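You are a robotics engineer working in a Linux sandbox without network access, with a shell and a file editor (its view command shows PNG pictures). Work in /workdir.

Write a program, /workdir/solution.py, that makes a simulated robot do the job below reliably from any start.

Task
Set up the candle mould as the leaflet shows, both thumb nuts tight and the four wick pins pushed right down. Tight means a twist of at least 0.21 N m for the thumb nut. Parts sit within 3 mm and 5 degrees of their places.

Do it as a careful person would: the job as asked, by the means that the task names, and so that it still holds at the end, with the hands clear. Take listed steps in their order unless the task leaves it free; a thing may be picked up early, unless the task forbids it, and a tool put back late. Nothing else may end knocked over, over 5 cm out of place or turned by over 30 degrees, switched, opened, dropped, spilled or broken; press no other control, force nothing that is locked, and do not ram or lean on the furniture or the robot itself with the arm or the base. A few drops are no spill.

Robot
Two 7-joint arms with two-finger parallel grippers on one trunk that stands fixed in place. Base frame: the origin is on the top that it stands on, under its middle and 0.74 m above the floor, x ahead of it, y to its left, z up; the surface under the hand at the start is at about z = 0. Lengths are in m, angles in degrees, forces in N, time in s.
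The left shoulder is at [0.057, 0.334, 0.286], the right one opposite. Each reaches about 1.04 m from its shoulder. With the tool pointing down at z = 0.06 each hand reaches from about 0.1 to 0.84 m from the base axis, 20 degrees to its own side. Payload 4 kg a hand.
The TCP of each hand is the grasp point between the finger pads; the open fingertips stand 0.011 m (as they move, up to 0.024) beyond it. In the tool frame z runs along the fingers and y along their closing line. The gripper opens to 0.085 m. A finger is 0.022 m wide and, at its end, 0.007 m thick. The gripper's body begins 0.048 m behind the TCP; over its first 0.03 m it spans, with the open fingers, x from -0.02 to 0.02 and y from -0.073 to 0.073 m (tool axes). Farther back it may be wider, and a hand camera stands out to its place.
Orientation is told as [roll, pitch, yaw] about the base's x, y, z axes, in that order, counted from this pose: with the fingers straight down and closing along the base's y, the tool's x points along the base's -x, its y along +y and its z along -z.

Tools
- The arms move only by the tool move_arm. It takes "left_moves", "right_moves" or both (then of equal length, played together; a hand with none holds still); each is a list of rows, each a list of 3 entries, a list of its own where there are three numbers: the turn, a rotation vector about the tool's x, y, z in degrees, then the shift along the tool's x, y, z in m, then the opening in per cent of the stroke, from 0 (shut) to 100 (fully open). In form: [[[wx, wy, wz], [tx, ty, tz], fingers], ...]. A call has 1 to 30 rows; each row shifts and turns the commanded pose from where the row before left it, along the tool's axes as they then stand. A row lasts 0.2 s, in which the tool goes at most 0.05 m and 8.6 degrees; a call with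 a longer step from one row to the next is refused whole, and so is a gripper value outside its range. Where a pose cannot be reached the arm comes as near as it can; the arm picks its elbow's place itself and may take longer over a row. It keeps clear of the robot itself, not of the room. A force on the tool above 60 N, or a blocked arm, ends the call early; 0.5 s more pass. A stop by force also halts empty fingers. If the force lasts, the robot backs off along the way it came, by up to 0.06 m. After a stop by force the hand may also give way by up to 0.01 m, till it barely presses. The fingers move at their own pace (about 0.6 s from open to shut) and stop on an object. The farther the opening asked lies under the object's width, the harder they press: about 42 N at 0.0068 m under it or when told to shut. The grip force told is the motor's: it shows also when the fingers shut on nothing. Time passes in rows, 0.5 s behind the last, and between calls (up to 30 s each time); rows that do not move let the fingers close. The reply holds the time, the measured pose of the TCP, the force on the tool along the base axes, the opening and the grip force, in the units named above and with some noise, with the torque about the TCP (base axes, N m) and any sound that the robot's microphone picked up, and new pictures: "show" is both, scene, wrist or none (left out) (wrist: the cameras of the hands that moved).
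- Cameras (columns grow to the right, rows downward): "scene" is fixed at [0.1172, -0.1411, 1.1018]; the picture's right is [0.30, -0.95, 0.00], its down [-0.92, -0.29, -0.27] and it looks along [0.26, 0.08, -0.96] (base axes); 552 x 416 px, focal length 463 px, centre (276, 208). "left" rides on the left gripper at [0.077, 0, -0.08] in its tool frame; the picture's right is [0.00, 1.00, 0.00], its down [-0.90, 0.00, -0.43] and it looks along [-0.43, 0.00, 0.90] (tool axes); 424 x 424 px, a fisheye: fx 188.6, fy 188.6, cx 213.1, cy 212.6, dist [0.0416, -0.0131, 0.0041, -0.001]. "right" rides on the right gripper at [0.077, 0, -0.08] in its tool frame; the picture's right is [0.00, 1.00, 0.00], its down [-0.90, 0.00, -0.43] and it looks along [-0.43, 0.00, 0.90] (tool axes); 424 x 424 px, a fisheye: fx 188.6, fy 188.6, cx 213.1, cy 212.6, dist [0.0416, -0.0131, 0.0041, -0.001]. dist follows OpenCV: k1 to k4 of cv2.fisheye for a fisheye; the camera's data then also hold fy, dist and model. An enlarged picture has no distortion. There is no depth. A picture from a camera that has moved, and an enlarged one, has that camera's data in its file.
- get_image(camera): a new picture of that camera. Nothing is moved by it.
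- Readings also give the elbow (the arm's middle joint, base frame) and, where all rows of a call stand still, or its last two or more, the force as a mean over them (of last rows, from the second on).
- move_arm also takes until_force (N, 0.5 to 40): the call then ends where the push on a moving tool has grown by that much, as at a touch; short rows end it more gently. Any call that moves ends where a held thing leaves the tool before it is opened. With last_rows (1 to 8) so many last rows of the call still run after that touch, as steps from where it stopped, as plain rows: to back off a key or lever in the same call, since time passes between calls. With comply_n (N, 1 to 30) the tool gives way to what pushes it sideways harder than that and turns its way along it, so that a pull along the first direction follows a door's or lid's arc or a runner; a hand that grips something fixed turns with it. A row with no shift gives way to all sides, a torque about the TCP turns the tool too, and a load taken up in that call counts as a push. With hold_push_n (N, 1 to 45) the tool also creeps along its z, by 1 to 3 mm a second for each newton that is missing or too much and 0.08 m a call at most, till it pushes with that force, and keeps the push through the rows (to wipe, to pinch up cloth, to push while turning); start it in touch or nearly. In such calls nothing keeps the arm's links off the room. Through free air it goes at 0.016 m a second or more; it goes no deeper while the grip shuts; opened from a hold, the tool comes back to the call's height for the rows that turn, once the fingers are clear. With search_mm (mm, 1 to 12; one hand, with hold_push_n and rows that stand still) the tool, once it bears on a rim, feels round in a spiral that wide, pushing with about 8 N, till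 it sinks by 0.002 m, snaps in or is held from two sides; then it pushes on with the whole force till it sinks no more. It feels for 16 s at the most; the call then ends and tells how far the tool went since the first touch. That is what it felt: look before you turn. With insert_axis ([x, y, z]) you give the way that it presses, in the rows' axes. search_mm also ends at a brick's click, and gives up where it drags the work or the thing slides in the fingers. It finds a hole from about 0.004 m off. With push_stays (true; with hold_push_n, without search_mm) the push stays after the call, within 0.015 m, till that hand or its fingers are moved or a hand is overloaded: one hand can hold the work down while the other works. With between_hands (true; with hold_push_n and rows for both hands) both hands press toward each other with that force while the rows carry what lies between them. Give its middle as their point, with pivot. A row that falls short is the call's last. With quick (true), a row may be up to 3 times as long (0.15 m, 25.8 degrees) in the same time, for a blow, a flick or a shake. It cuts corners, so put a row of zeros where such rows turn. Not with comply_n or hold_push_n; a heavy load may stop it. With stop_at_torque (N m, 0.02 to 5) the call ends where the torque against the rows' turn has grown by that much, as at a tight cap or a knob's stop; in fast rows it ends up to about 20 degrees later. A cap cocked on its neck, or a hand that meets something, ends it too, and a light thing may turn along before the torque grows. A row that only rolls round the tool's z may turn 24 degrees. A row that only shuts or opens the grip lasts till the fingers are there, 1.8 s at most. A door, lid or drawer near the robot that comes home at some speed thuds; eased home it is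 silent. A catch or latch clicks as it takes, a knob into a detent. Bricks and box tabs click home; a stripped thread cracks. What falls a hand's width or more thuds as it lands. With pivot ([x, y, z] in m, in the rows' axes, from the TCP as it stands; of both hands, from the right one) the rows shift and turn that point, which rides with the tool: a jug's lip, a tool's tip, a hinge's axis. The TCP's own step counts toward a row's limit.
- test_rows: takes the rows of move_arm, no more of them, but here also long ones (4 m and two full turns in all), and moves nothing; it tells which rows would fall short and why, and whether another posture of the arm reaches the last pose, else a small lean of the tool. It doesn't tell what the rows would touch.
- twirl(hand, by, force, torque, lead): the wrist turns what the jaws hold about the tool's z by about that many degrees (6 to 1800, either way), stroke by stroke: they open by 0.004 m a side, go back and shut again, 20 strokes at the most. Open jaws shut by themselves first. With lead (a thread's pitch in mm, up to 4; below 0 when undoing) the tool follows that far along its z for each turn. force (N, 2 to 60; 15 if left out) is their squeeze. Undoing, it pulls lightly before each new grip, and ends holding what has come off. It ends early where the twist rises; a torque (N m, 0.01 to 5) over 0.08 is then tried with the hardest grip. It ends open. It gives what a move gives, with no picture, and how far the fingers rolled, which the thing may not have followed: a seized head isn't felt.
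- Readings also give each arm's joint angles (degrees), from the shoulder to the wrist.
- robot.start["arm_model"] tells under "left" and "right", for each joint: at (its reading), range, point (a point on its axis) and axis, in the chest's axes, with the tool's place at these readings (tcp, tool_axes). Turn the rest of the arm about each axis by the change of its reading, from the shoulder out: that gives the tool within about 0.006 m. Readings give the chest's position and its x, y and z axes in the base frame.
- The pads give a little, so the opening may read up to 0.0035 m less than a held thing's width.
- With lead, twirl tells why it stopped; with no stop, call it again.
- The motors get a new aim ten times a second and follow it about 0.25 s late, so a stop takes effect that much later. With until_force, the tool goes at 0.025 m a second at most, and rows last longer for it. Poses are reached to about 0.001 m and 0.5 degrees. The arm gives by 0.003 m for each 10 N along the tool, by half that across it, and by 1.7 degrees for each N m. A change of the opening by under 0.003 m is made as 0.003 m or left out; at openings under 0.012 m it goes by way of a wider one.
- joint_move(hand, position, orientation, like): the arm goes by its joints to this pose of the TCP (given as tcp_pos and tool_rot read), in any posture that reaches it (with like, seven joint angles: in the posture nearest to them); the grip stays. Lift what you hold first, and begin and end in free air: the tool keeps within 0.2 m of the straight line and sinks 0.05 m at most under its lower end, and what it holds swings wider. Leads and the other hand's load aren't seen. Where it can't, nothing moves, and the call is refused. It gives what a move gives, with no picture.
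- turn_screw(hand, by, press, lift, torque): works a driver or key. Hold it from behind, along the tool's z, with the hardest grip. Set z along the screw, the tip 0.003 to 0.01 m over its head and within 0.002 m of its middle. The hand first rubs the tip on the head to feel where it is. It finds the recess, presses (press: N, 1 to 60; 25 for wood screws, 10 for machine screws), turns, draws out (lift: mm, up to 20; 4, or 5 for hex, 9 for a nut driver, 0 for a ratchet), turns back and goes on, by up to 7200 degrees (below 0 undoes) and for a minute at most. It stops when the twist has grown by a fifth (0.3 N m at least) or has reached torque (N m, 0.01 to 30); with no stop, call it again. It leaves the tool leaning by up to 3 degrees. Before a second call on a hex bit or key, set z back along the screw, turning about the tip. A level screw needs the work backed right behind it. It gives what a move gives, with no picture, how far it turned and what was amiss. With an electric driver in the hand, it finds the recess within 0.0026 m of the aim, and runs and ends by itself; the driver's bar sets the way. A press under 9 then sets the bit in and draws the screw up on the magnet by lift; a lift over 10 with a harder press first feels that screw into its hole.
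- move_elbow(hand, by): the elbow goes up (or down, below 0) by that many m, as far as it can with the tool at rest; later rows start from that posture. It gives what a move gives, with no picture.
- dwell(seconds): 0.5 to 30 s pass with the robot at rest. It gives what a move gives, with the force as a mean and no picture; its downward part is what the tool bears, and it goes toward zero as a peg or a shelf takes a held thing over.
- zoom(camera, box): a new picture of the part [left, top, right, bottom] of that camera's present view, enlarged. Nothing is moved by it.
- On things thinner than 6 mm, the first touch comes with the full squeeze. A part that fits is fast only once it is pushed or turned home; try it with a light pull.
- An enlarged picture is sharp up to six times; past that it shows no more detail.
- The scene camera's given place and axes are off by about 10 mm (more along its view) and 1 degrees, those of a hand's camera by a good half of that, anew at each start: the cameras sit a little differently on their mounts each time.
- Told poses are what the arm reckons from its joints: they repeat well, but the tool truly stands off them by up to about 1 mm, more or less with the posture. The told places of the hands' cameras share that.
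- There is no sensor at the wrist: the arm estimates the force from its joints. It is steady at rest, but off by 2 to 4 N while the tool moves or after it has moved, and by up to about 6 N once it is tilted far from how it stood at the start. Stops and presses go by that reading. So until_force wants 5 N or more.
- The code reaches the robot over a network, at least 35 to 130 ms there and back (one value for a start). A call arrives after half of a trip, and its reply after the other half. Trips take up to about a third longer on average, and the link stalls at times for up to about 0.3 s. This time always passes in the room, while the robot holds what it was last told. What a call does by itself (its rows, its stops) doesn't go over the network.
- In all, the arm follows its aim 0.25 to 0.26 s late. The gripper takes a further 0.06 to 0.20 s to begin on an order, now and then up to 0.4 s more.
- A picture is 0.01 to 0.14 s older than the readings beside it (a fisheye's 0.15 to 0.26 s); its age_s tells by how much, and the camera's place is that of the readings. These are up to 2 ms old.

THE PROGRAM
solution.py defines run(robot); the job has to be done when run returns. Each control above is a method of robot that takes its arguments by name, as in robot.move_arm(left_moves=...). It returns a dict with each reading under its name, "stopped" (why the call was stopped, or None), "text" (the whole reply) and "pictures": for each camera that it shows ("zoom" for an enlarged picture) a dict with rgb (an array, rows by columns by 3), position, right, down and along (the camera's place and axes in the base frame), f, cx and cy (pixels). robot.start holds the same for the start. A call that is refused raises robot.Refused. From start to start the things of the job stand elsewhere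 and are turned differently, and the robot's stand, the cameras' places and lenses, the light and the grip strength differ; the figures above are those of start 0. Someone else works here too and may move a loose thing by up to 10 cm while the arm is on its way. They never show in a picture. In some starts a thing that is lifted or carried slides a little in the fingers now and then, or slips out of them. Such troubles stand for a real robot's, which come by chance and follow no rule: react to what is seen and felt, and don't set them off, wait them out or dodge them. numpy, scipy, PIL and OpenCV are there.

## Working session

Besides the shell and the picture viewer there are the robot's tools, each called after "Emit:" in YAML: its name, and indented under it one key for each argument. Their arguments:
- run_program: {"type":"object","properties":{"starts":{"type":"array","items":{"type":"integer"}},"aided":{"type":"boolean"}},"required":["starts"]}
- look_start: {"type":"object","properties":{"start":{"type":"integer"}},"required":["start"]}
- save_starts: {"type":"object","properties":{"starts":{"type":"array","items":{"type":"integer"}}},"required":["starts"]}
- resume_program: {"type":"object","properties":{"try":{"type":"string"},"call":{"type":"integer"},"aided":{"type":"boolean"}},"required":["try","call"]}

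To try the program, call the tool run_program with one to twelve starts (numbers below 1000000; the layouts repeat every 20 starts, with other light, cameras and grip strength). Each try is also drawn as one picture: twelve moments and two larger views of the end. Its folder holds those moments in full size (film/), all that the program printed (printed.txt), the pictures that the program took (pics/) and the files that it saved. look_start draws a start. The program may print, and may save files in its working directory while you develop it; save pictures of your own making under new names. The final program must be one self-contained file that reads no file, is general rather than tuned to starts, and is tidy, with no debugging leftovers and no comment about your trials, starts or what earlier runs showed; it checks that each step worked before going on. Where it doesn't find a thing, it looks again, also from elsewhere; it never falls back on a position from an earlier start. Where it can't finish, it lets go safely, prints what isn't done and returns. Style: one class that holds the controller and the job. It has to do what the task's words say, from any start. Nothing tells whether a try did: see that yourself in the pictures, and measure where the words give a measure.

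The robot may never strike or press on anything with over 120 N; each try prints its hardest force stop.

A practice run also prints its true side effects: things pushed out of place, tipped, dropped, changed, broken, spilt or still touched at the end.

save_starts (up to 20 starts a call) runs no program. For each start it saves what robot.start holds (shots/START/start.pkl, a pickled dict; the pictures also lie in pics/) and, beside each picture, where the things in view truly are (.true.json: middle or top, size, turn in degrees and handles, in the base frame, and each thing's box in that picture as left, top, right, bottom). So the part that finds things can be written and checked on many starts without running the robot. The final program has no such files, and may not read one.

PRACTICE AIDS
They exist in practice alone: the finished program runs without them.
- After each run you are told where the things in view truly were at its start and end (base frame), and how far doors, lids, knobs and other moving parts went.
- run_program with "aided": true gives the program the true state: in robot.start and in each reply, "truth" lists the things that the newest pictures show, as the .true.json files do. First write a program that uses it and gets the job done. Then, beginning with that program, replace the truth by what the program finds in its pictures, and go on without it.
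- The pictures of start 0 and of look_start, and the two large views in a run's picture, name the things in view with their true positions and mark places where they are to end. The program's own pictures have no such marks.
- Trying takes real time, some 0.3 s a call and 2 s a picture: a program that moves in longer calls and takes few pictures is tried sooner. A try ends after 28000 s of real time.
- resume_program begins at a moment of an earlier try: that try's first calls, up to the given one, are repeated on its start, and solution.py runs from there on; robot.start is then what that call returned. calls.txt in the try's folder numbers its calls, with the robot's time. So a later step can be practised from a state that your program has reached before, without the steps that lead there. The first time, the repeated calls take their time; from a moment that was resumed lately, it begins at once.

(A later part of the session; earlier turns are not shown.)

```bash
cd /workdir && cat src/c_control.py
```

```text
# ----------------------------------------------------------------- the job

# Clearances in mm with their costs: from measured things, and from the generous outlines of the rest.
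MARGINS = ((14, 0.0), (9, 1.0), (6, 2.5), (4, 5.0), (2, 12.0))
CLUTTER_MARGINS = ((12, 0.0), (6, 1.0), (2, 2.5), (-2, 5.0), (-6, 9.0), (-10, 15.0), (-16, 25.0))
WRIST = 0.31
MAST = (-0.05, 0.0)
SAFE_HEIGHT = 0.2
FINGER_ROOM = 6
NUT_TORQUES = (0.34, 0.34, 0.3, 0.27, 0.24, 0.22)
THREAD_PITCH = 1.25
PIN_PUSH = 45
TRIES = 14
STILL = np.zeros((2, 3))
# Places that a hand may pass through on its way: how far out from its shoulder, and how high (m).
STOPS = (*product((0.4, 0.27, 0.52), (0.32, 0.42)), (0.15, 0.43))
# Places to look from: the arm's side, then how far ahead and to the left of the mould's guide bar (m).
STATIONS = ((-1, -0.06, -0.42), (1, -0.06, 0.4), (1, -0.22, 0.15), (-1, -0.22, -0.15), (1, -0.3, 0.42),
            (1, -0.1, 0.08), (1, 0.04, 0.26), (-1, 0.02, -0.22), (-1, -0.3, -0.36), (1, -0.34, 0.0), (-1, -0.3, -0.05))

# The parts in the leaflet's order, all in mm: their places along the mould, the height of their feet
# there, how far above that they first meet the mould, how far they are tried in from there, by how much
# they may miss and still slide in, and the aim's likely errors (along, across and in degrees).
SEATS = {
    'plug': Bag(places=CELLS, height=12, entry=8, probe=6, play=2.5, scatter=(1.5, 1.5, 0)),
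    'tube': Bag(places=CELLS, height=26, entry=12, probe=6, play=3, scatter=(1.8, 1.5, 0)),
    'plate': Bag(places=(0,), height=111, entry=55.5, probe=8, play=1.5, scatter=(0.9, 0.9, 0.2)),
    'spacer': Bag(places=RODS, height=124, entry=42.5, probe=6, play=1.8, scatter=(1.2, 1.2, 0)),
    'bar': Bag(places=(0,), height=144, entry=22.5, probe=8, play=1.5, scatter=(0.9, 0.9, 0.2)),
    'nut': Bag(places=RODS, height=154, entry=12.5, probe=6, play=1.5, scatter=(1.2, 1.2, 0)),
    'pin': Bag(places=CELLS, height=19, entry=135, probe=11, play=3.2, scatter=(2.2, 1.2, 0)),
}
# How far above their seats parts stand till they are screwed or pressed down (mm).
PROUD = {'nut': 6, 'pin': 7}
STEPS = [(kind, place) for kind, seat in SEATS.items() for place in seat.places]
# How far round a part the stand that it comes on may reach, and how high it is at most (m).
STANDS = {'pin': (0.05, 0.07), 'plate': (0.16, 0.02), 'bar': (0.12, 0.02)}


def seat_pose(kind, place):
    return shift(place * MM, 0, SEATS[kind].height * MM)


def mouths(kind):
    """The points of a part that have to find their way on to or into the mould."""
    return np.outer(RODS if kind in LONG else (0,), (MM, 0, 0))


def mast_gap(elbow, tool):
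    """How near the forearm comes to the robot's mast."""
    return norm(np.linspace(elbow, apply(tool, (0, 0, -WRIST)), 8)[:, :2] - MAST, axis=1).min()


def both_ways(angles):
    return sorted({sign * angle for angle in angles for sign in (-1, 1)}, key=abs)


def either_end(thing):
    """The moves that leave a thing as it lies but for which end counts as its foot."""
    return [np.eye(4)] + [upside_down(thing.kind)] * (thing.kind in REVERSIBLE and lean(thing.pose) > 20)


def grip(width, tips, tilts=(0,), rolls=(0,), aside=0, seats=True, flipped=False, deep=0, yaw=0):
    """A way to hold a part: its width there, the fingertips' height over its foot (or, if flipped, under
    its top), the hand's possible tilts along and across the pads, how far toward the pads' lower corner
    the part's axis lies, and whether the part can be seated when held so."""
    return Bag(width=width, tips=tips, tilts=tilts, rolls=rolls, aside=aside, seats=seats, flipped=flipped,
               deep=deep, yaw=yaw)


def side_grip(width, middle, deep, by_ends=False):
    """A way to lift a lying part: the pads' middle is so far along its axis, and they reach so deep past it."""
    return grip(width, middle - 11, (90,), seats=False, deep=deep, yaw=90 * by_ends)


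def grasp_pose(kind, hold, tilt):
    """The tool's pose in the frame of the part that it holds."""
    start = upside_down(kind) if hold.flipped else np.eye(4)
    height = hold.tips + (11 - hold.aside) * abs(np.sin(tilt * DEG))
    return (start @ shift(z=height * MM) @ spin(0, tilt) @ spin(hold.yaw) @ DOWN
            @ shift(np.sign(tilt) * hold.aside * MM, 0, (hold.deep - fingertip(hold.width)) * MM))


GRIPS = {
    'plug': [grip(33, 15), grip(40, 3, seats=False), grip(40, 3, (15, 30, 45, 60), aside=6, seats=False),
             grip(40, 9, (30, 45, 60), aside=6, seats=False, flipped=True), side_grip(40, 7, 7)],
    'tube': [grip(40, 62, (0, 15, 30)), grip(40, 55, (45, 60, 75), aside=6), side_grip(40, 45, 7)],
    'plate': [grip(54, 2.5, (0, 10, 20, 30), (0, 6))],
    'spacer': [grip(20, 4, (0, 15)), grip(20, 3, (30, 45, 60), aside=3),
               side_grip(20, 10, 4), side_grip(20, 10, 4, by_ends=True)],
    'bar': [grip(20, 1, (0, 10, 20), (0, 7, 14, 21))],
    'nut': [grip(30, 5), grip(30, 2, (15, 30, 45, 60), aside=6, seats=False),
            grip(30, 2, (30, 45, 60), aside=6, seats=False, flipped=True),
            side_grip(30, 10, 6), side_grip(16, 8, 8, by_ends=True)],
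    'pin': [grip(14, 138, (0, 15)), grip(14, 135, (60, 75), aside=3), side_grip(14, 145, 3.5),
            side_grip(3, 110, 2.5), side_grip(3, 70, 2), side_grip(3, 35, 1.5)],
}


# What is raised when a step didn't work, but may on another try.
Trouble = RuntimeError


class MouldSetter:
    """Drives the two arms and does the job."""

    def __init__(self, robot):
        self.robot = robot
        self.now = dict(robot.start)
        self.arms = [self.describe_arm('left', 1), self.describe_arm('right', -1)]
        self.bench = np.eye(4)
        self.leaflet = self.wall = self.base = None
        self.clutter = np.zeros(MAP_SIZE, np.float32)
        self.table = np.zeros(MAP_SIZE, bool)
        self.loose, self.rests, self.built, self.placed = [], [], [], None
        self.lost, self.looked_at, self.failed = [], [], []

    # ---------------------------------------------------------- readings

    def call(self, control, **arguments):
        try:
            reply = getattr(self.robot, control)(**arguments)
        except self.robot.Refused as refusal:
            raise Trouble(f'{control} was refused: {refusal}') from None
        self.now.update(reply)
        return reply

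    def tool(self, arm):
        roll, pitch, yaw = self.now[arm.name + '_tool_rot']
        return shift(*self.now[arm.name + '_tcp_pos']) @ spin(yaw, pitch, roll) @ DOWN

    def width(self, arm):
        return self.now[arm.name + '_width'] / MM

    def joints(self, arm):
        return np.radians(self.now[arm.name + '_joint angles'])

    # -------------------------------------------------------- kinematics

    def describe_arm(self, name, side):
        model, lens = self.now['arm_model'][name], self.now['pictures'][name]
        arm = Bag(name=name, side=side, parked=False, held=None, plan=None, opening=85.0,
                  lens=Bag(f=lens['f'], centre=np.array([lens['cx'], lens['cy']]) - 0.5, dist=lens['dist']),
                  at=np.radians(model['at']), limits=np.radians(model['range']),
                  points=np.array(model['point']) + self.now['chest position'],
                  axes=unit(np.array(model['axis'])))
        arm.cross = np.cross(np.eye(3), arm.axes[:, None])
        arm.tool = self.tool(arm)
        arm.mount = inv(arm.tool) @ camera_pose(lens)
        return arm

    @staticmethod
    def forward(arm, joints):
        """The tool's pose, and a point on each joint's axis with that axis."""
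        angles = (joints - arm.at)[:, None, None]
        turns = np.eye(3) + np.sin(angles) * arm.cross + (1 - np.cos(angles)) * arm.cross @ arm.cross
        rotation, place = np.eye(3), np.zeros(3)
        points, axes = np.zeros((7, 3)), np.zeros((7, 3))
        for k in range(7):
            points[k], axes[k] = rotation @ arm.points[k] + place, rotation @ arm.axes[k]
            rotation = rotation @ turns[k]
            place = points[k] - rotation @ arm.points[k]
        return frame(rotation, place) @ arm.tool, points, axes

    def posture(self, arm, pose):
        """Elbow-up joint angles for the pose, or None where it isn't well within reach."""
        def angle(start, end, axis):
            return np.arctan2(np.cross(start, end) @ axis, start @ end)

        upper, fore = 0.421, 0.314
        wrist = apply(pose, (0, 0, -WRIST))
        aim = wrist - arm.points[1]
        if not 0.255 < norm(aim) < 0.722:
            return None
        for _ in range(3):
            reach = min(norm(aim), upper + fore - MM)
            rise = np.arccos((upper ** 2 + reach ** 2 - fore ** 2) / (2 * upper * reach))
            bend = np.arccos((reach ** 2 - upper ** 2 - fore ** 2) / (2 * upper * fore))
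            joints = np.array([np.arctan2(aim[1], aim[0]) * arm.axes[0, 2],
                               np.arccos(unit(aim)[2]) - rise, 0, bend, 0, 0, 0])
            straight, points, axes = self.forward(arm, joints)
            aim = aim + wrist - apply(straight, (0, 0, -WRIST))
        hinge = unit(np.cross(straight[:3, 2], pose[:3, 2]))
        joints[4:6] = angle(axes[5], hinge, axes[4]), angle(straight[:3, 2], pose[:3, 2], hinge)
        bent, _, axes = self.forward(arm, joints)
        joints[6] = angle(bent[:3, 0], pose[:3, 0], axes[6])
        spare = np.array([10, 5, 0, 2, 60, 3, 8]) * DEG
        free = ((joints > arm.limits[:, 0] + spare) & (joints < arm.limits[:, 1] - spare)).all()
        return joints if free and mast_gap(points[3], pose) > 0.1 else None

    # ---------------------------------------------------------- the room

    def assembly(self):
        """The shapes of the mould as far as it is built, in the base's frame."""
        return group('base') + [(SHAPES[kind], seat_pose(kind, place)) for kind, place in self.built]

    def scene(self):
        """Every known part that rests somewhere, with its pose."""
        parts = bodies(self.loose)
        if self.base is not None:
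            parts += [(form, self.base @ place) for form, place in self.assembly()]
        return parts

    @contextmanager
    def leaving_out(self, things):
        """Treats these loose things as gone for a while."""
        loose = self.loose
        self.loose = [thing for thing in loose if all(thing is not other for other in things)]
        try:
            yield
        finally:
            self.loose = loose

    def stand(self):
        """Outlines of the robot's own mast and of the feet of its arms."""
        def post(x, y, radius, top):
            return np.vstack([circle(x, z, radius)[::4, :3] for z in (0, top)]) * MM + (0, y * MM, 0)

        feet = [post(*arm.points[0, :2] / MM, 50, 350) for arm in self.arms]
        block = corners(shape((174, 50, 111)), shift(-0.013))
        return feet + [block, post(0, 0, 50, 35), post(-5, 0, 20, 900), post(-65, 0, 45, 900)]

    def height_map(self, goal=None):
        """Heights of all measured things, but for the rod that a part is to go on at the goal."""
        heights = np.zeros(MAP_SIZE, np.float32)
        parts = [(form, pose) for form, pose in self.scene()
                 if goal is None or form is not SHAPES['rod'] or apart(pose, goal) > MM]
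        for points in self.stand() + [body_points(form, pose) for form, pose in parts]:
            raise_map(heights, points, points[:, 2].max())
        if self.leaflet is not None:
            back, side, _ = np.moveaxis(apply(inv(self.leaflet), MAP_POINTS) / MM, 2, 0)
            # Farther to the right, the leaflets of other kits may lean along the same line.
            leaning = (abs(side) < 214) | (side < -400)
            heights = np.maximum(heights, leaning * np.clip((back + 3) * 1.85, 0, 272) * MM)
        if self.wall is not None:
            heights[apply(inv(self.wall), MAP_POINTS)[..., 0] > -0.015] = 2.0
        return heights.astype(np.float32)

    @staticmethod
    def hover(pose, hang=0.0):
        """The pose lifted till the fingers, or a load that hangs so far below, pass over the parts."""
        return at_height(pose, max(pose[2, 3] + 0.03, SAFE_HEIGHT + max(hang, 0.025)))

    def way_is_free(self, arm, start, end, points, heights):
        """Tells whether the points, which ride on the tool, pass over the heights in a joint move."""
        pose, chain, _ = self.forward(arm, start)
        least_gap, way = min(0.085, mast_gap(chain[3], pose) - 0.01), np.linspace(start, end, 34)[1:-1]
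        for joints in way.reshape(4, 8, 7).swapaxes(0, 1).reshape(-1, 7)[::-1]:
            pose, chain, _ = self.forward(arm, joints)
            if not is_clear(heights, apply(pose, points)) or mast_gap(chain[3], pose) < least_gap:
                return False
        return True

    def route(self, arm, goal, detour):
        """The fewest postures by way of which the arm gets freely to the goal; a detour has one at least."""
        start, end = self.joints(arm), self.posture(arm, goal)
        if end is None:
            raise Trouble(f'a pose is out of reach of the {arm.name} arm')
        stops = []
        for (out, height), part in product(STOPS, (0.5, 0, 1, 0.25, 0.75)):
            stops.append(self.posture(arm, shift(arm.points[1, 0] + out, arm.points[1, 1], height) @ spin(180) @ DOWN))
            stops[-1][[0, 6]] = (start + part * (end - start))[[0, 6]]
        lifts = [self.posture(arm, shift(z=rise) @ pose) for rise in (0.06, 0.12) for pose in (self.tool(arm), goal)]
        stops += [joints for joints in lifts if joints is not None]
        stops.sort(key=lambda joints: np.random.rand() if detour else norm(joints - start) + norm(joints - end))
        heights, points = self.height_map(), hand_points(self.width(arm))[::3]
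        if arm.held:
            points = np.vstack([points, body_points(SHAPES[arm.held.kind], arm.held.in_hand)])
        for margin, clutter_margin in ((14, 14), (4, 4), (2, -16), (-6, -40)):
            grown = np.maximum(widen(heights, margin), widen(self.clutter, clutter_margin))
            unreached, routes = dict(enumerate(stops)), [[start]]
            for route in routes:
                if len(route) > detour and self.way_is_free(arm, route[-1], end, points, grown):
                    return route[1:] + [end]
                for k, joints in list(unreached.items()):
                    if self.way_is_free(arm, route[-1], joints, points, grown):
                        routes.append(route + [unreached.pop(k)])
        raise Trouble(f'there is no free way for the {arm.name} arm')

    # ------------------------------------------------------------ motion

    def check_grip(self, arm):
        """Notes where the held part has gone if it has slipped out: perhaps on to its seat."""
        thing, tool = arm.held, self.tool(arm)
        if thing and (self.width(arm) < max(thing.width - 6, 0.8) or 'left the tool' in (self.now['stopped'] or '')):
            arm.held = None
            if arm.plan.spot is None and apart(tool, arm.plan.put.tool) < 0.04:
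                self.placed = thing.kind
            self.lost.append((thing.kind, at_height(tool, 0.012)))
            raise Trouble(f'the {thing.kind} has slipped out')

    def send(self, arm, rows, **options):
        """Plays rows of turn and shift; returns why they were stopped, or None."""
        rows = [[np.degrees(turning).tolist(), list(map(float, way)), arm.opening / 0.85]
                for turning, way in rows]
        for first in range(0, len(rows), 30):
            reply = self.call('move_arm', **{arm.name + '_moves': rows[first:first + 30]}, **options)
            self.check_grip(arm)
            if reply['stopped']:
                return reply['stopped']
        return None

    def move(self, arm, goal, step=0.04, rest=2, **options):
        """Goes straight to the goal, reckoned from the measured pose, and lets the arm settle."""
        change = inv(self.tool(arm)) @ goal
        turning = twist(change)
        count = int(max(norm(change[:3, 3]) / step, norm(turning) / 0.13)) + 1
        rows = [(turning / count, turn(-turning * k / count) @ change[:3, 3] / count) for k in range(count)]
        return self.send(arm, rows + [STILL] * rest, **options)

    def feel(self, arm, goal, force=9, step=0.005):
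        """Goes slowly toward the goal and stops at a touch; returns how far it stays short (mm)."""
        self.move(arm, goal, step, until_force=force)
        return norm(self.tool(arm)[:3, 3] - goal[:3, 3]) / MM

    def fingers(self, arm, opening):
        arm.opening = float(np.clip(opening, 0, 85))
        self.send(arm, [STILL])

    def glide(self, arm, end, goal=None, halvings=3):
        """Moves the joints evenly to the end posture, in pieces where the robot wants that; tells if it could."""
        start = self.joints(arm)
        poses = np.array([self.forward(arm, joints)[0] for joints in np.linspace(start, end, 15)])
        path, goal = poses[:, :3, 3], poses[-1] if goal is None else goal
        bulge = norm(path - np.linspace(path[0], path[-1], 15), axis=1).max()
        if bulge < 0.16 and path[:, 2].min() > path[[0, -1], 2].min() - 0.04:
            orientation = Rotation.from_matrix((goal @ DOWN)[:3, :3]).as_euler('xyz', degrees=True)
            with suppress(self.robot.Refused):
                self.now.update(self.robot.joint_move(hand=arm.name, position=goal[:3, 3].tolist(),
                                                      orientation=orientation.tolist(), like=np.degrees(end).tolist()))
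                arm.parked = False
                self.check_grip(arm)
                if self.now['stopped']:
                    raise Trouble(f'the {arm.name} arm was stopped on its way')
                return True
        return halvings > 0 and self.glide(arm, (start + end) / 2, None, halvings - 1) \
            and self.glide(arm, end, goal, halvings - 1)

    def swing(self, arm, goal):
        """Goes by the joints to a pose in free air."""
        for detour in (False, True):
            *stops, end = self.route(arm, goal, detour)
            if all(self.glide(arm, joints) for joints in stops) and self.glide(arm, end, goal):
                return self.call('dwell', seconds=0.5)
        raise Trouble(f'the {arm.name} arm refuses the way')

    def park(self, arm):
        """Turns the arm aside, along the wall and high above the table; where it can't, draws it in."""
        shoulder = shift(*arm.points[1, :2], 0.42)
        aside = frame(self.bench[:3, :3]) @ shift(y=0.26 * arm.side)
        for place in () if arm.parked else (aside, shift(0.15, 0, 0.01), shift(0.1, -0.12 * arm.side, 0.01)):
            with suppress(Trouble):
                self.swing(arm, shoulder @ place @ spin(180) @ DOWN)
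                arm.parked = place is aside
                return

    def travel(self, arm, goal):
        self.park(self.arms[arm is self.arms[0]])
        self.swing(arm, goal)

    def go_over(self, spot, views=()):
        """Brings an open hand upright over this spot, for a view unlike the given ones; returns its arm."""
        heights, options = widen(np.maximum(self.height_map(), self.clutter), 12), []
        for arm, yaw, tilt in product(self.arms, range(0, 360, 30), (0, -20, -40)):
            pose = self.hover(shift(*spot[:2, 3]) @ spin(yaw, tilt) @ DOWN)
            low, high = self.posture(arm, shift(z=-0.04) @ pose), self.posture(arm, pose)
            if low is not None and high is not None and is_clear(heights, apply(pose, hand_points(85))):
                cost = abs(high - self.joints(arm)).max() + abs(high[6]) + arm.parked - tilt
                cost += sum(max(0, 0.12 - apart(pose @ arm.mount, view.pose)) * 200 for view in views)
                options.append((cost, arm, pose))
        if not options:
            raise Trouble('no hand can get over a place')
        _, arm, pose = min(options, key=lambda option: option[0])
        self.travel(arm, pose)
        self.fingers(arm, 85)
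        return arm

    def rise(self, arm):
        """Lifts the hand straight up to where it can travel."""
        here = self.tool(arm)
        hang = here[2, 3] - underside(arm.held.kind, here @ arm.held.in_hand) if arm.held else 0
        if here[2, 3] < SAFE_HEIGHT + max(hang, 0.025) - 0.005:
            self.move(arm, shift(z=0.02) @ here, step=0.01, rest=0)
            self.move(arm, self.hover(here, hang), step=0.03, rest=0)

    # ----------------------------------------------------------- looking

    def view(self, arm, box=None):
        """The hand camera's whole picture, or an enlarged one of the box."""
        if box is None:
            picture = self.robot.get_image(camera=arm.name)['pictures'][arm.name]
        else:
            picture = self.robot.zoom(camera=arm.name, box=box)['pictures']['zoom']
        view = make_view(picture, self.tool(arm) @ arm.mount)
        view.tool, view.boxes = self.tool(arm), finger_boxes(self.width(arm))
        view.dist = arm.lens.dist if box is None else None
        return view

    def zoom(self, arm, points, pad):
        """An enlarged picture of the points and of pad (m) round them."""
        points = np.atleast_2d(points)
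        eye = Bag(pose=self.tool(arm) @ arm.mount, **vars(arm.lens))
        pixels = project(eye, points)
        border = pad * eye.f / norm(points - eye.pose[:3, 3], axis=1).min()
        limit = 0.9 * eye.centre.min()
        low = np.clip(pixels.min(0) - border, eye.centre - limit, eye.centre + limit)
        high = np.clip(pixels.max(0) + border, eye.centre - limit, eye.centre + limit)
        half = np.clip((high - low).max() / 2, 30, 150)
        middle = np.clip((low + high) / 2, eye.centre - limit + half, eye.centre + limit - half)
        return self.view(arm, np.rint([*(middle - half), *(middle + half)]).astype(int).tolist())

    def calibrate(self, arm):
        """Finds how the camera really sits on the hand from its views of the finger pads; tells if it did."""
        shots = []
        for opening in (85, 51):
            self.fingers(arm, opening)
            self.call('dwell', seconds=0.5)
            pads = finger_pads(self.width(arm))
            points = body_points(pads, np.eye(4))
            for side in (-1, 1):
                view = self.zoom(arm, apply(self.tool(arm), points[points[:, 1] * side > 0]), 0.011)
                view.boxes = None
                shots.append((view, pads))
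        self.fingers(arm, 85)

        def sights(offset):
            return [sight(view, [(pads, view.tool @ offset)], view.tool @ offset) for view, pads in shots]

        rough = search(sights(np.eye(4)), np.array([16, 16, 28, 0, 0, 0]) * UNITS, np.array([1, 1, 2, 1, 1, 1]) * UNITS)
        fits = []
        for seam in (0, -1.55, 1.55):
            offset = rough @ shift(y=seam * MM)
            for _ in range(2):
                found = fit(sights(offset), np.array([8, 8, 12, 0.7, 0.7, 0.7]) * UNITS, offset)
                offset = offset @ found.change
            fits.append((found.match, offset))
        match, offset = max(fits, key=lambda pair: pair[0])
        if match > 0.6:
            arm.mount = inv(offset) @ arm.mount
        return match > 0.8
```

```bash
cd /workdir && cat dev/tail.py dev/brief.sh dev/x_drop.py dev/x_fast.py dev/live.py build.sh; cat src/b1_map.py
```

```text
# ---- development only
import pickle, time, traceback, sys, os
_count=[0]; _t0=time.time(); SAVE=True
_logf=[]
def log(*a):
    if not _logf: _logf.append(open('log.txt','w'))
    print(*a,file=_logf[0],flush=True)
np.set_printoptions(precision=1,suppress=True,linewidth=200)
def P(p): return f"{p[:3,3]*1000}{twist(p)/DEG}"
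_truth={}
def _note(r):
    T=r.get('truth')
    if T is not None:
        _truth['last']=T
        for t in T:
            if 'nut' in t['name'] and not _truth.get('nut'): _truth['nut']=1; log('NUT',t)
def _logcall(control,kw,r):
    a=kw.get('hand') or ('left' if 'left_moves' in kw else 'right' if 'right_moves' in kw else None)
    if a:
        extra=[l for l in r['text'].split('\n') if not l.startswith(('left','right','chest','time_s','stopped','truth'))]
        opts=' '.join(f'{k[:5]}={v}' for k,v in kw.items() if k not in('left_moves','right_moves','hand','position','orientation','like'))
        log(f"      #{_count[0]} t{r['time_s']:.0f} {control[:5]} {a[0]} {opts} {np.array(r[a+'_tcp_pos'])*1000} {np.array(r[a+'_tool_rot'])} F{np.array(r[a+'_force'])} T{np.round(np.array(r[a+'_wrist_torque'])*100).astype(int)} w{r[a+'_width']*1000:.1f} g{r[a+'_gripper_force']:.0f}",(r['stopped'] or '').replace('the force on the tool changed by as much as was asked','TOUCH').split('; the commanded')[0][:130],*[e[:400] for e in extra])
class _Spy:
    def __init__(s,r): s._r=r
    def __getattr__(s,k):
        f=getattr(s._r,k)
        if k in('start','Refused'): return f
        def g(**kw):
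            if time.time()-_t0>MAXREAL[0]: raise SystemExit('real time is up')
            try: r=f(**kw)
            except Exception as e: log('      REFUSED',k,str(e)[:300]); raise
            _count[0]+=1; _note(r); _logcall(k,kw,r)
            if k in('zoom','get_image'):
                for p in r['pictures'].values(): _truth['pic']=p
            return r
        return g
MAXREAL=[6000]
_view=MouldSetter.view
def _v(self,*a,**k):
    v=_view(self,*a,**k); v.n=_count[0]; v.pic=_truth['pic']; return v
MouldSetter.view=_v
_chart=MouldSetter.chart; _mc=make_chart; _raw=[]
def make_chart(whole,tiles,limbs):
    _raw.append(([dict(pic=v.pic,pose=v.pose,tool=v.tool,boxes=v.boxes,dist=v.dist) for v in [whole]+tiles],limbs))
    if SAVE: pickle.dump(_raw[-1],open(f'chart{_count[0]:04d}.pkl','wb'))
    _raw.clear(); return _mc(whole,tiles,limbs)
_measure=measure; _quiet=[0]
def _pack(views): return [dict(pic=v.pic,pose=v.pose,tool=v.tool,boxes=v.boxes,dist=v.dist) for v in views]
def _kind(f): return [k for k in SHAPES if SHAPES[k] is f][0]
def _draw(views,parts,screens,name):
    ims=[]
    for v in views:
        im=((v.rgb[:,:,::-1]/255.)**.7*255).astype(np.uint8).copy()
        s=parts and sight(v,parts,parts[0][1],screens)
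        if s and len(s.points):
            uv,n,_=edge_pixels(s,np.eye(4)); off,w=find_edges(v,uv,n,2.)
            for u,o,ww in zip(uv,off,w): cv2.circle(im,tuple(int(a) for a in u*16),8,(0,255,0) if ww>0 and abs(o)<1.3 else (0,0,255),-1,cv2.LINE_AA,4)
        ims.append(im)
    cv2.imwrite(name,np.hstack(ims))
def measure(views,parts,pivot,sigmas,spans=None,screens=()):
    r=_measure(views,parts,pivot,sigmas,spans,screens)
    if not _quiet[0]:
        who=sys._getframe(1).f_code.co_name
        log(f"    fit {who} {_kind(parts[0][0])} #{views[0].n} {P(inv(pivot)@r.pose)} m{r.match:.2f} n{r.count}")
        if SAVE and _truth.get('drawn')!=views[0].n:
            _truth['drawn']=views[0].n
            _draw(views,[(f,r.pose@p) for f,p in parts],screens,f'f{views[0].n:04d}.jpg')
            if r.match<.7 or who=='inspect': pickle.dump((_pack(views),[(_kind(f),p) for f,p in parts],pivot,r.pose,[(_kind(f),p) for f,p in screens]),open(f'f{views[0].n:04d}.pkl','wb'))
    return r
_identify=identify
def identify(view,kind,place,floor,screens):
    views=[view]
    _quiet[0]+=1; t=time.process_time()
    try: b=_identify(view,kind,place,floor,screens)
    finally: _quiet[0]-=1
    log(f'    identify {kind} #{views[0].n} at {place*1000} floor {floor*1000:.0f} cpu {time.process_time()-t:.0f}',b and f'{hub(b)[:3,3]*1000} lean {lean(b.pose):.0f} askew {b.askew} m{b.match:.2f} n{b.count}')
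    _draw(views,b and [(SHAPES[kind],b.pose)],screens,f'i{views[0].n:04d}.jpg')
    pickle.dump((_pack(views),kind,place,[(_kind(f),p) for f,p in screens],_truth.get('last'),floor),open(f'i{views[0].n:04d}.pkl','wb'))
    return b
_tri=triangulate
def triangulate(views,thing,screens):
    p0=thing.pose.copy(); _truth['drawn']=views[0].n; ok=_tri(views,thing,screens)
    log(f'    triangulate {thing.kind} #{views[0].n} {ok} {hub(thing)[:3,3]*1000} lean {lean(thing.pose):.0f}')
    _draw(views,[(SHAPES[thing.kind],thing.pose)],screens,f't{views[0].n:04d}.jpg')
    pickle.dump((_pack(views),thing.kind,p0,[(_kind(f),p) for f,p in screens],_truth.get('last')),open(f't{views[0].n:04d}.pkl','wb')); return ok
_ps=pin_swing
def pin_swing(views,head):
    r=_ps(views,head); view=views[-1]; log(f'    pin_swing #{view.n} {r:.1f} singles',*[round(float(_ps([v],head)),1) for v in views]); pickle.dump((_pack(views),head),open(f'p{view.n:04d}.pkl','wb')); head=view.tool@head
    im=view.rgb[:,:,::-1].copy(); cv2.circle(im,tuple(int(x) for x in project(view,apply(head@spin(0,r),(0,0,-PIN_HEAD)))),6,(0,0,255),1); cv2.imwrite(f'p{view.n:04d}.jpg',im)
    return r
def _wrap(name,show=None,quiet=False):
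    f=getattr(MouldSetter,name)
    def g(self,*a,**k):
        t=time.process_time(); _quiet[0]+=quiet
        try: r=f(self,*a,**k)
        except Exception as e:
            log(f'!! {name}: {type(e).__name__} {e}' if type(e) is RuntimeError else traceback.format_exc()); raise
        finally: _quiet[0]-=quiet
        if show:
            try: log(f'  {name} {time.process_time()-t:.0f}s',show(self,r,*a))
            except Exception: log(traceback.format_exc())
        return r
    setattr(MouldSetter,name,g)
def _state(s):
    d={k:v for k,v in s.__dict__.items() if k not in('robot','now','arms','failed')}
    d.update(clutter=s.clutter.astype(np.float16),arms=[(a.mount,a.parked,a.opening,a.held) for a in s.arms],now={k:v for k,v in s.now.items() if k not in('pictures','truth')})
    pickle.dump(d,open(f'state{_count[0]:04d}.pkl','wb'))
def _plan(p): return p and f"{p.arm.name} cost {p.cost:.1f} pick {p.pick.cost:.1f} put {p.put.cost:.1f} w{p.hold.width} tilt {p.tilt} {p.thing.kind} at {p.thing.pose[:3,3]*1000} lean {lean(p.thing.pose):.0f}"+(f" SPOT {p.spot[:2,3]*1000} lean {lean(p.spot):.0f}" if p.spot is not None else '')
def _things(s): return ' '.join(f"{t.kind[:3]}{hub(t)[:2,3]*1000}{getattr(t,'evidence',0):.2f}"+'*'*t.askew for t in s.loose)
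_wrap('take_stock',lambda s,r,c:f"{len(c)} charts base {s.base is not None and P(s.base)} "+_things(s))
_wrap('first_look',lambda s,r:P(s.bench))
_wrap('calibrate',lambda s,r,a:f'{r} {P(a.mount)}')
_wrap('choose',lambda s,r,*a:_plan(r))
for _n in ('fetch','aim','press','tighten','take','go_over','set_down','survey','locate_base','persist','travel','withdraw'): _wrap(_n)
_wrap('seek',lambda s,r,k,near:f'{k} {near[:3,3]*1000} missing {k!="base" and s.missing(k)}')
_wrap('suspects',lambda s,r,c,k,a:f'{k} {a} '+' '.join(str(np.rint(p[:3,3]*1000).astype(int))+f'{lean(p):.0f}' for p in r[:10]))
_wrap('look_ahead',lambda s,r:'')
_wrap('twirl',lambda s,r,a,*b:f'{b} {r}')
_wrap('inspect',lambda s,r,a,k,seat:f'{k} {r is not None and P(inv(s.base@seat)@r)}')
_wrap('lower',lambda s,r,a,goal,d:a.held.kind+P(inv(goal)@s.tool(a)@a.held.in_hand))
_wrap('line_up',lambda s,r,a,goal,d:f'{a.held.kind} {s.offsets(a,goal).ravel()}')
_wrap('engage',lambda s,r,a,seat:f'{a.held.kind} nudge {P(inv(s.base@seat)@r)} at {s.offsets(a,r).ravel()}')
_wrap('find_base',lambda s,r,c:f'{r} {s.base is not None and P(s.base)}')
_wrap('install',lambda s,r,k,x:(_state(s),f'=========== {k} {x} done at call {_count[0]}, t {s.now["time_s"]:.0f}, real {time.time()-_t0:.0f} cpu {time.process_time():.0f}')[1])
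def _hush(f):
    def g(*a,**k):
        _quiet[0]+=1
        try: return f(*a,**k)
        finally: _quiet[0]-=1
    return g
confirm=_hush(confirm); find_furniture=_hush(find_furniture)
_sv=MouldSetter.survey
def _survey(s,*a):
    r=_sv(s,*a); _state(s); return r
MouldSetter.survey=_survey
_sk=MouldSetter.seek; MAXSEEK=[14]
def _seek(s,*a):
    _truth['sk']=_truth.get('sk',0)+1; _state(s); log('  SEEK',a[0],a[1][:3,3]*1000)
    if _truth['sk']>MAXSEEK[0]: raise SystemExit('too many seeks')
    return _sk(s,*a)
MouldSetter.seek=_seek
def restore(robot,f):
    s=MouldSetter.__new__(MouldSetter); d=pickle.load(open(f,'rb')); st=pickle.load(open(os.path.dirname(f)+'/start.pkl','rb'))
    class R: start=st
    s.__init__(R); s.robot=_Spy(robot); d.pop('now'); s.now.update(robot.start)
    for a,x in zip(s.arms,d.pop('arms')): a.mount,a.parked,a.opening,a.held=x
    s.__dict__.update(d); s.clutter=s.clutter.astype(np.float32); _count[0]=int(f[-8:-4]); pickle.dump(st,open('start.pkl','wb')); return s
def job(s): s.work()
def run(robot):
    pickle.dump({k:v for k,v in robot.start.items()},open('start.pkl','wb'))
    s=MouldSetter(_Spy(robot))
    try: job(s)
    except BaseException: log(traceback.format_exc()); print(traceback.format_exc()[-400:])
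    import resource
    print('built',len(s.built),'MB',resource.getrusage(resource.RUSAGE_SELF).ru_maxrss//1024); _state(s)
#!/bin/sh
# brief.sh run [from-line]
grep -n "^!!\|SEEK\|^  seek\|=====\|DROPPED\|TRUTH\|triangulate \(plug\|pin\|tube\|nut\|spacer\) #[0-9]* [TF]\|identify\|^  choose\|Traceback" runs/$1/log.txt | awk -F: -v f=${2:-0} '$1>=f' | awk '{k=$0; sub(/^[0-9]+:!! [a-z_]+: /,"",k); if ($0 ~ /!!/ && k==last) next; last=k; print}' | sed 's/RuntimeError //; s/=========== //; s/  */ /g' | cut -c1-${3:-135}
START=int(os.getcwd().split('start')[-1])
DROPS={142:{'plug':(2,5),'tube':(3,),'pin':(2,)},145:{'plug':(4,),'tube':(2,5),'plate':(1,),'spacer':(2,)},148:{'plug':(3,),'tube':(4,),'bar':(1,),'pin':(3,)}}.get(START,{})
_fetch=MouldSetter.fetch; _n={}; _rng=np.random.default_rng(START)
def _drop(s,plan):
    _fetch(s,plan); k=plan.thing.kind; _n[k]=_n.get(k,0)+1; a=plan.arm
    if _n[k] in DROPS.get(k,()):
        j0=s.joints(a); j1=plan.put.joints
        for f in list(_rng.uniform(.1,.9,4))+[0]:
            p=s.forward(a,j0+(j1-j0)*f)[0]
            if s.posture(a,p) is not None and is_clear(widen(s.height_map(),14),body_points(SHAPES[k],p@a.held.in_hand)): break
        if f: s.travel(a,p)
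        way=s.tool(a)[:3,:3].T@unit((s.forward(a,j0+(j1-j0)*(f+.05))[0][:3,3]-p[:3,3])*(1,1,0))*.018
        s.call('move_arm',**{a.name+'_moves':[[[0,0,0],way.tolist(),0 if i<1 else min(100,(a.held.width+12)/.85)] for i in range(4)]}); a.opening=a.held.width+12
        s.call('dwell',seconds=3); log('DROPPED',k,s.tool(a)[:3,3]*1000)
        a.held=None; s.lost.append((k,at_height(s.tool(a),.012)))
        r=s.robot.get_image(camera='scene'); log('TRUTH',[(t['name'],t.get('centre'),t.get('foot_top_z')) for t in r['truth'] if k in t['name']])
        raise Trouble('dropped on purpose')
MouldSetter.fetch=_drop
MouldSetter.tighten=lambda s,a,seat: None
import os,pickle,glob,time,sys
exec(''.join(open('/workdir/src/'+f).read() for f in sorted(os.listdir('/workdir/src'))))
np.set_printoptions(precision=1,suppress=True,linewidth=200)
NAMES={'silicone plug':'plug','mould tube':'tube','wick pin':'pin','pouring plate':'plate','pin guide bar':'bar','spacer':'spacer','mould base':'base','thumb nut':'nut'}
def P(p): return f"{p[:3,3]*1000}{twist(p)/DEG}"
def mkv(d):
    v=make_view(d['pic'],d['pose']); v.tool=d['tool']; v.boxes=d['boxes']; v.dist=d['dist']; return v
def load_chart(f):
    vs,limbs=pickle.load(open(f,'rb')); vs=[mkv(d) for d in vs]; return make_chart(vs[0],vs[1:],limbs)
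def chart_pic(ch):
    l=ch.colours
    return np.uint8(np.clip(np.dstack([l['light']+2*l['blue'],l['light']+l['yellow'],l['light']+2*l['red']+l['yellow']])*90+128,0,255)*(0.3+0.7*ch.seen[...,None]))[::-1,::-1]
def load_state(run,n=None):
    d0=f'/workdir/runs/{run}/'; fs=sorted(glob.glob(d0+'state*.pkl')); f=fs[-1] if n is None else d0+f'state{n:04d}.pkl'
    d=pickle.load(open(f,'rb')); st=pickle.load(open(d0+'start.pkl','rb'))
    class R: start=st
    s=MouldSetter(R)
    old='placed' not in d
    for a,x in zip(s.arms,d.pop('arms')):
        a.parked,a.opening,a.held=x[1:4]
        if not old: a.mount=x[0]
    s.now.update(d.pop('now',{}))
    for t in d['loose']: t.askew=getattr(t,'askew',False)
    s.__dict__.update(d); s.clutter=s.clutter.astype(np.float32); return s
def map_pic(s,x0=-.05,x1=.75,y0=-.65,y1=.65):
    im=cv2.applyColorMap(np.uint8(np.clip(s.height_map()/0.3,0,1)**.5*255),cv2.COLORMAP_BONE)
    c=s.clutter>0; im[c,2]=np.uint8(np.clip(100+s.clutter[c]/.29*155,0,255)); im[c,0]//=2
    (r0,c0),(r1,c1)=map_cells(np.array([[x0,y0,0],[x1,y1,0]]))
    return im[r0:r1,c0:c1][::-1,::-1]
def crop(im,x0=-.05,x1=.75,y0=-.65,y1=.65):
    (r0,c0),(r1,c1)=map_cells(np.array([[x0,y0,0],[x1,y1,0]])); return im[::-1,::-1][r0:r1,c0:c1][::-1,::-1]
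import json
def pic_of(d,n):
    calls=[int(l.split()[0]) for l in open(d+'/calls.txt') if l.split() and l.split()[-1] in('zoom','get_image')]
    fs=sorted((int(os.path.basename(g).split('_')[0]),g) for g in glob.glob(d+'/pics/*.png')); fs=[g for k,g in fs if k>0]
    g=fs[calls.index(n)]; j=json.load(open(g[:-3]+'json')); j['rgb']=cv2.imread(g)[:,:,::-1].copy(); return j
#!/bin/sh
cat src/*.py "$@" > solution.py && python -c "import ast;ast.parse(open('solution.py').read())"


# ------------------------------------------------------------- the workplace

MAP_CORNER, MAP_STEP, MAP_SIZE = np.array([-0.45, -1.0]), 0.002, (750, 1050)


def map_cells(points):
    """Row and column of the height map under each point."""
    cells = np.rint((points[..., :2] - MAP_CORNER) / MAP_STEP).astype(int)
    return np.clip(cells, 0, np.array(MAP_SIZE) - 1)


def raise_map(heights, points, top):
    """Raises the map to top within the points' outline."""
    cells = map_cells(points)
    low, high = cells.min(0), cells.max(0) + 1
    mask = np.zeros(high - low, np.uint8)
    cv2.fillConvexPoly(mask, cv2.convexHull((cells - low)[:, ::-1].astype(np.int32)), 1)
    patch = heights[low[0]:high[0], low[1]:high[1]]
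    np.maximum(patch, mask * np.float32(top), out=patch)


def body_points(form, pose):
    """Points along a shape's edges."""
    return apply(pose, np.vstack(form.edges)[::2, :3] * MM)


def widen(heights, margin):
    """The map with every obstacle grown by margin (mm), or shrunk if that is below 0."""
    size = 2 * round(abs(margin) * MM / MAP_STEP) + 1
    disc = np.uint8(np.hypot(*np.indices((size, size)) - size // 2) <= size // 2 + 0.3)
    return (cv2.dilate if margin > 0 else cv2.erode)(heights, disc)


def is_clear(heights, points):
    return bool((points[:, 2] > heights[tuple(map_cells(points).T)] - MM / 2).all())
```

```bash
cd /workdir && ls runs/021_start136 | head -30; wc -l runs/021_start136/log.txt; grep -n -i "trouble\|slip\|install\|stopped" runs/021_start136/log.txt | cut -c1-170 | tail -50
```

```text
calls.txt
chart0031.pkl
chart0038.pkl
chart0050.pkl
chart0062.pkl
chart0075.pkl
chart0100.pkl
chart0119.pkl
chart0625.pkl
chart0635.pkl
f0123.jpg
f0126.jpg
f0133.jpg
f0134.jpg
f0137.jpg
f0140.jpg
f0145.jpg
f0147.jpg
f0151.jpg
f0151.pkl
f0159.jpg
f0162.jpg
f0169.jpg
f0170.jpg
f0173.jpg
f0176.jpg
f0181.jpg
f0183.jpg
f0187.jpg
f0187.pkl
657 runs/021_start136/log.txt
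85:  install 4s =========== plug -90 done at call 151, t 230, real 484 cpu 69
114:      #182 t287 move_ r until=7 [351.2  39.9  49.6] [   0.3   -0.1 -117. ] F[-1.2 -0.4  1.3] T[  2 -19   9] w32.5 g39 stopped in row 3 (right hand): TOUCH
122:  install 4s =========== plug -30 done at call 187, t 291, real 601 cpu 73
140:      #207 t348 move_ l until=6 [542.6 393.6  27.6] [  0.3 -15.1 -90. ] F[-0.4  0.   0.6] T[11 -9 11] w39.5 g39 stopped in row 5 (left hand): TOUCH
167:      #235 t391 move_ l until=7 [348.2  98.7  49.7] [   0.     0.  -117.2] F[-0.9  1.2  0.5] T[-31 -12   3] w32.8 g37 stopped in row 3 (left hand): TOUCH
175:  install 10s =========== plug 30 done at call 240, t 395, real 808 cpu 83
190:      #256 t438 move_ l until=6 [383.1 393.3  27.1] [ -0.1 -15.  -99.9] F[0.  0.6 0.6] T[-11  -1  -2] w39.5 g39 stopped in row 5 (left hand): TOUCH
220:      #287 t483 move_ l until=7 [345.4 159.8  49.9] [  -0.4   -0.5 -137.1] F[-2.   0.2  1. ] T[ -7 -34  13] w32.8 g39 stopped in row 3 (left hand): TOUCH
228:  install 11s =========== plug 90 done at call 292, t 487, real 991 cpu 94
257:      #319 t533 move_ l until=7 [353.3 -20.9 114.7] [   0.1   -0.5 -117. ] F[ 0.4  1.6 -1.4] T[-24  10   7] w38.9 g38 stopped in row 4 (left hand): TOUCH
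265:  install 5s =========== tube -90 done at call 324, t 537, real 1116 cpu 104
289:      #349 t578 move_ l until=7 [349.3  38.5 109.8] [   0.4    0.  -116.9] F[ 0.1  1.  -1.5] T[-17   5   9] w39.2 g39 stopped in row 4 (left hand): TOUCH
297:  install 5s =========== tube -30 done at call 354, t 581, real 1221 cpu 109
327:      #386 t642 move_ r until=7 [347.8  99.6 110.8] [ -0.5   0.4 -57.1] F[-0.3 -0.3  0.8] T[ -2 -19   2] w39.5 g39 stopped in row 5 (right hand): TOUCH
335:  install 5s =========== tube 30 done at call 391, t 646, real 1360 cpu 114
359:      #416 t691 move_ r until=7 [345.5 153.9 113.1] [ -0.3 -15.2  92.4] F[-0.1 -0.2  0. ] T[-3  4 10] w39.5 g39 stopped in row 5 (right hand): TOUCH
367:  install 5s =========== tube 90 done at call 421, t 695, real 1490 cpu 118
406:      #458 t750 move_ r until=7 [349.2  69.8 134.7] [  0.4   2.  -87.7] F[ 0.9 -1.5 -3.2] T[ 2  6 11] w54.3 g38 stopped in row 15 (right hand): TOUCH
414:  install 6s =========== plate 0 done at call 463, t 753, real 1706 cpu 125
437:      #486 t790 move_ r until=7 [356.2 -67.9 172.4] [   0.    -0.3 -117.3] F[ 0.6 -1.1 -0.3] T[17  2 -2] w18.5 g39 stopped in row 7 (right hand): TOUCH
439:      #488 t792 move_ r until=12 [356.5 -68.1 152.9] [  -0.3   -0.4 -117.3] F[-0.6 -0.6  1.2] T[ -3 -20   4] w18.5 g39 stopped in row 8 (right hand): TOUCH
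447:  install 4s =========== spacer -137.5 done at call 493, t 795, real 1844 cpu 129
470:      #516 t838 move_ r until=7 [334.3 203.4 153.3] [  0.5 -29.9  22.5] F[-0.3 -0.7  0.8] T[ 6 -6 12] w19.3 g39 stopped in row 12 (right hand): TOUCH
481:  install 10s =========== spacer 137.5 done at call 526, t 850, real 1988 cpu 139
507:      #557 t888 move_ r until=7 [348.9  70.1 169.9] [  0.1   0.  -87.1] F[ 0.   0.4 -3.6] T[  0 -18   7] w19.9 g39 stopped in row 6 (right hand): TOUCH
515:  install 5s =========== bar 0 done at call 562, t 891, real 2111 cpu 144
542:      #590 t941 move_ l until=7 [355.3 -68.  189.3] [  0.    1.8 122.4] F[-1.7  1.6 -1. ] T[  3 -21  -2] w29.1 g39 stopped in row 3 (left hand): TOUCH
551:  install 5s =========== nut -137.5 done at call 595, t 965, real 2416 cpu 148
563:      #607 t1002 joint l  [ 267.7 -147.   222.7] [ -0.2 -14.9  80.9] F[-0.7  0.6 -0.7] T[-10 -10 -10] w0.0 g21 stopped (left hand): the held thing left the tool
564:!! travel: RuntimeError the nut has slipped out
565:!! set_down: RuntimeError the nut has slipped out
566:!! take: RuntimeError the nut has slipped out
567:!! install: RuntimeError the nut has slipped out
603:      #659 t1137 move_ l until=9 [ 229.  -208.5   59.4] [  2.2 -54.4 177.7] F[-1.3  1.4 -2.8] T[-15 -31  13] w29.7 g38 stopped in row 22 (left hand): the arm was bloc
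604:      #660 t1140 move_ l until=6 [ 231.9 -213.    47.1] [  2.7 -54.6 177.2] F[-1.2  2.2 -2.5] T[-24  -9  28] w29.7 g39 stopped in row 12 (left hand): the arm was bloc
605:      #661 t1142 move_ l until=10 [ 231.9 -212.4   46.9] [  2.7 -54.5 176.9] F[-1.5  2.1 -2.2] T[-19 -23  33] w29.7 g39 stopped in row 6 (left hand): the arm was bloc
608:!! install: RuntimeError the nut meets something on the table
615:      #669 t1162 move_ l until=6 [ 293.6 -251.1   28.6] [  0.2  34.3 170.1] F[0.2 1.1 0.3] T[-17   3 -10] w29.1 g37 stopped in row 7 (left hand): TOUCH hardest press 
621:!! install: RuntimeError no nut can be reached
624:!! install: RuntimeError no nut can be reached
627:!! install: RuntimeError no nut can be reached
630:!! install: RuntimeError no nut can be reached
633:!! install: RuntimeError no nut can be reached
636:!! install: RuntimeError no nut can be reached
639:!! install: RuntimeError no nut can be reached
642:!! install: RuntimeError no nut can be reached
645:!! install: RuntimeError no nut can be reached
648:!! install: RuntimeError no nut can be reached
651:!! install: RuntimeError no nut can be reached
654:!! install: RuntimeError no nut can be reached
```

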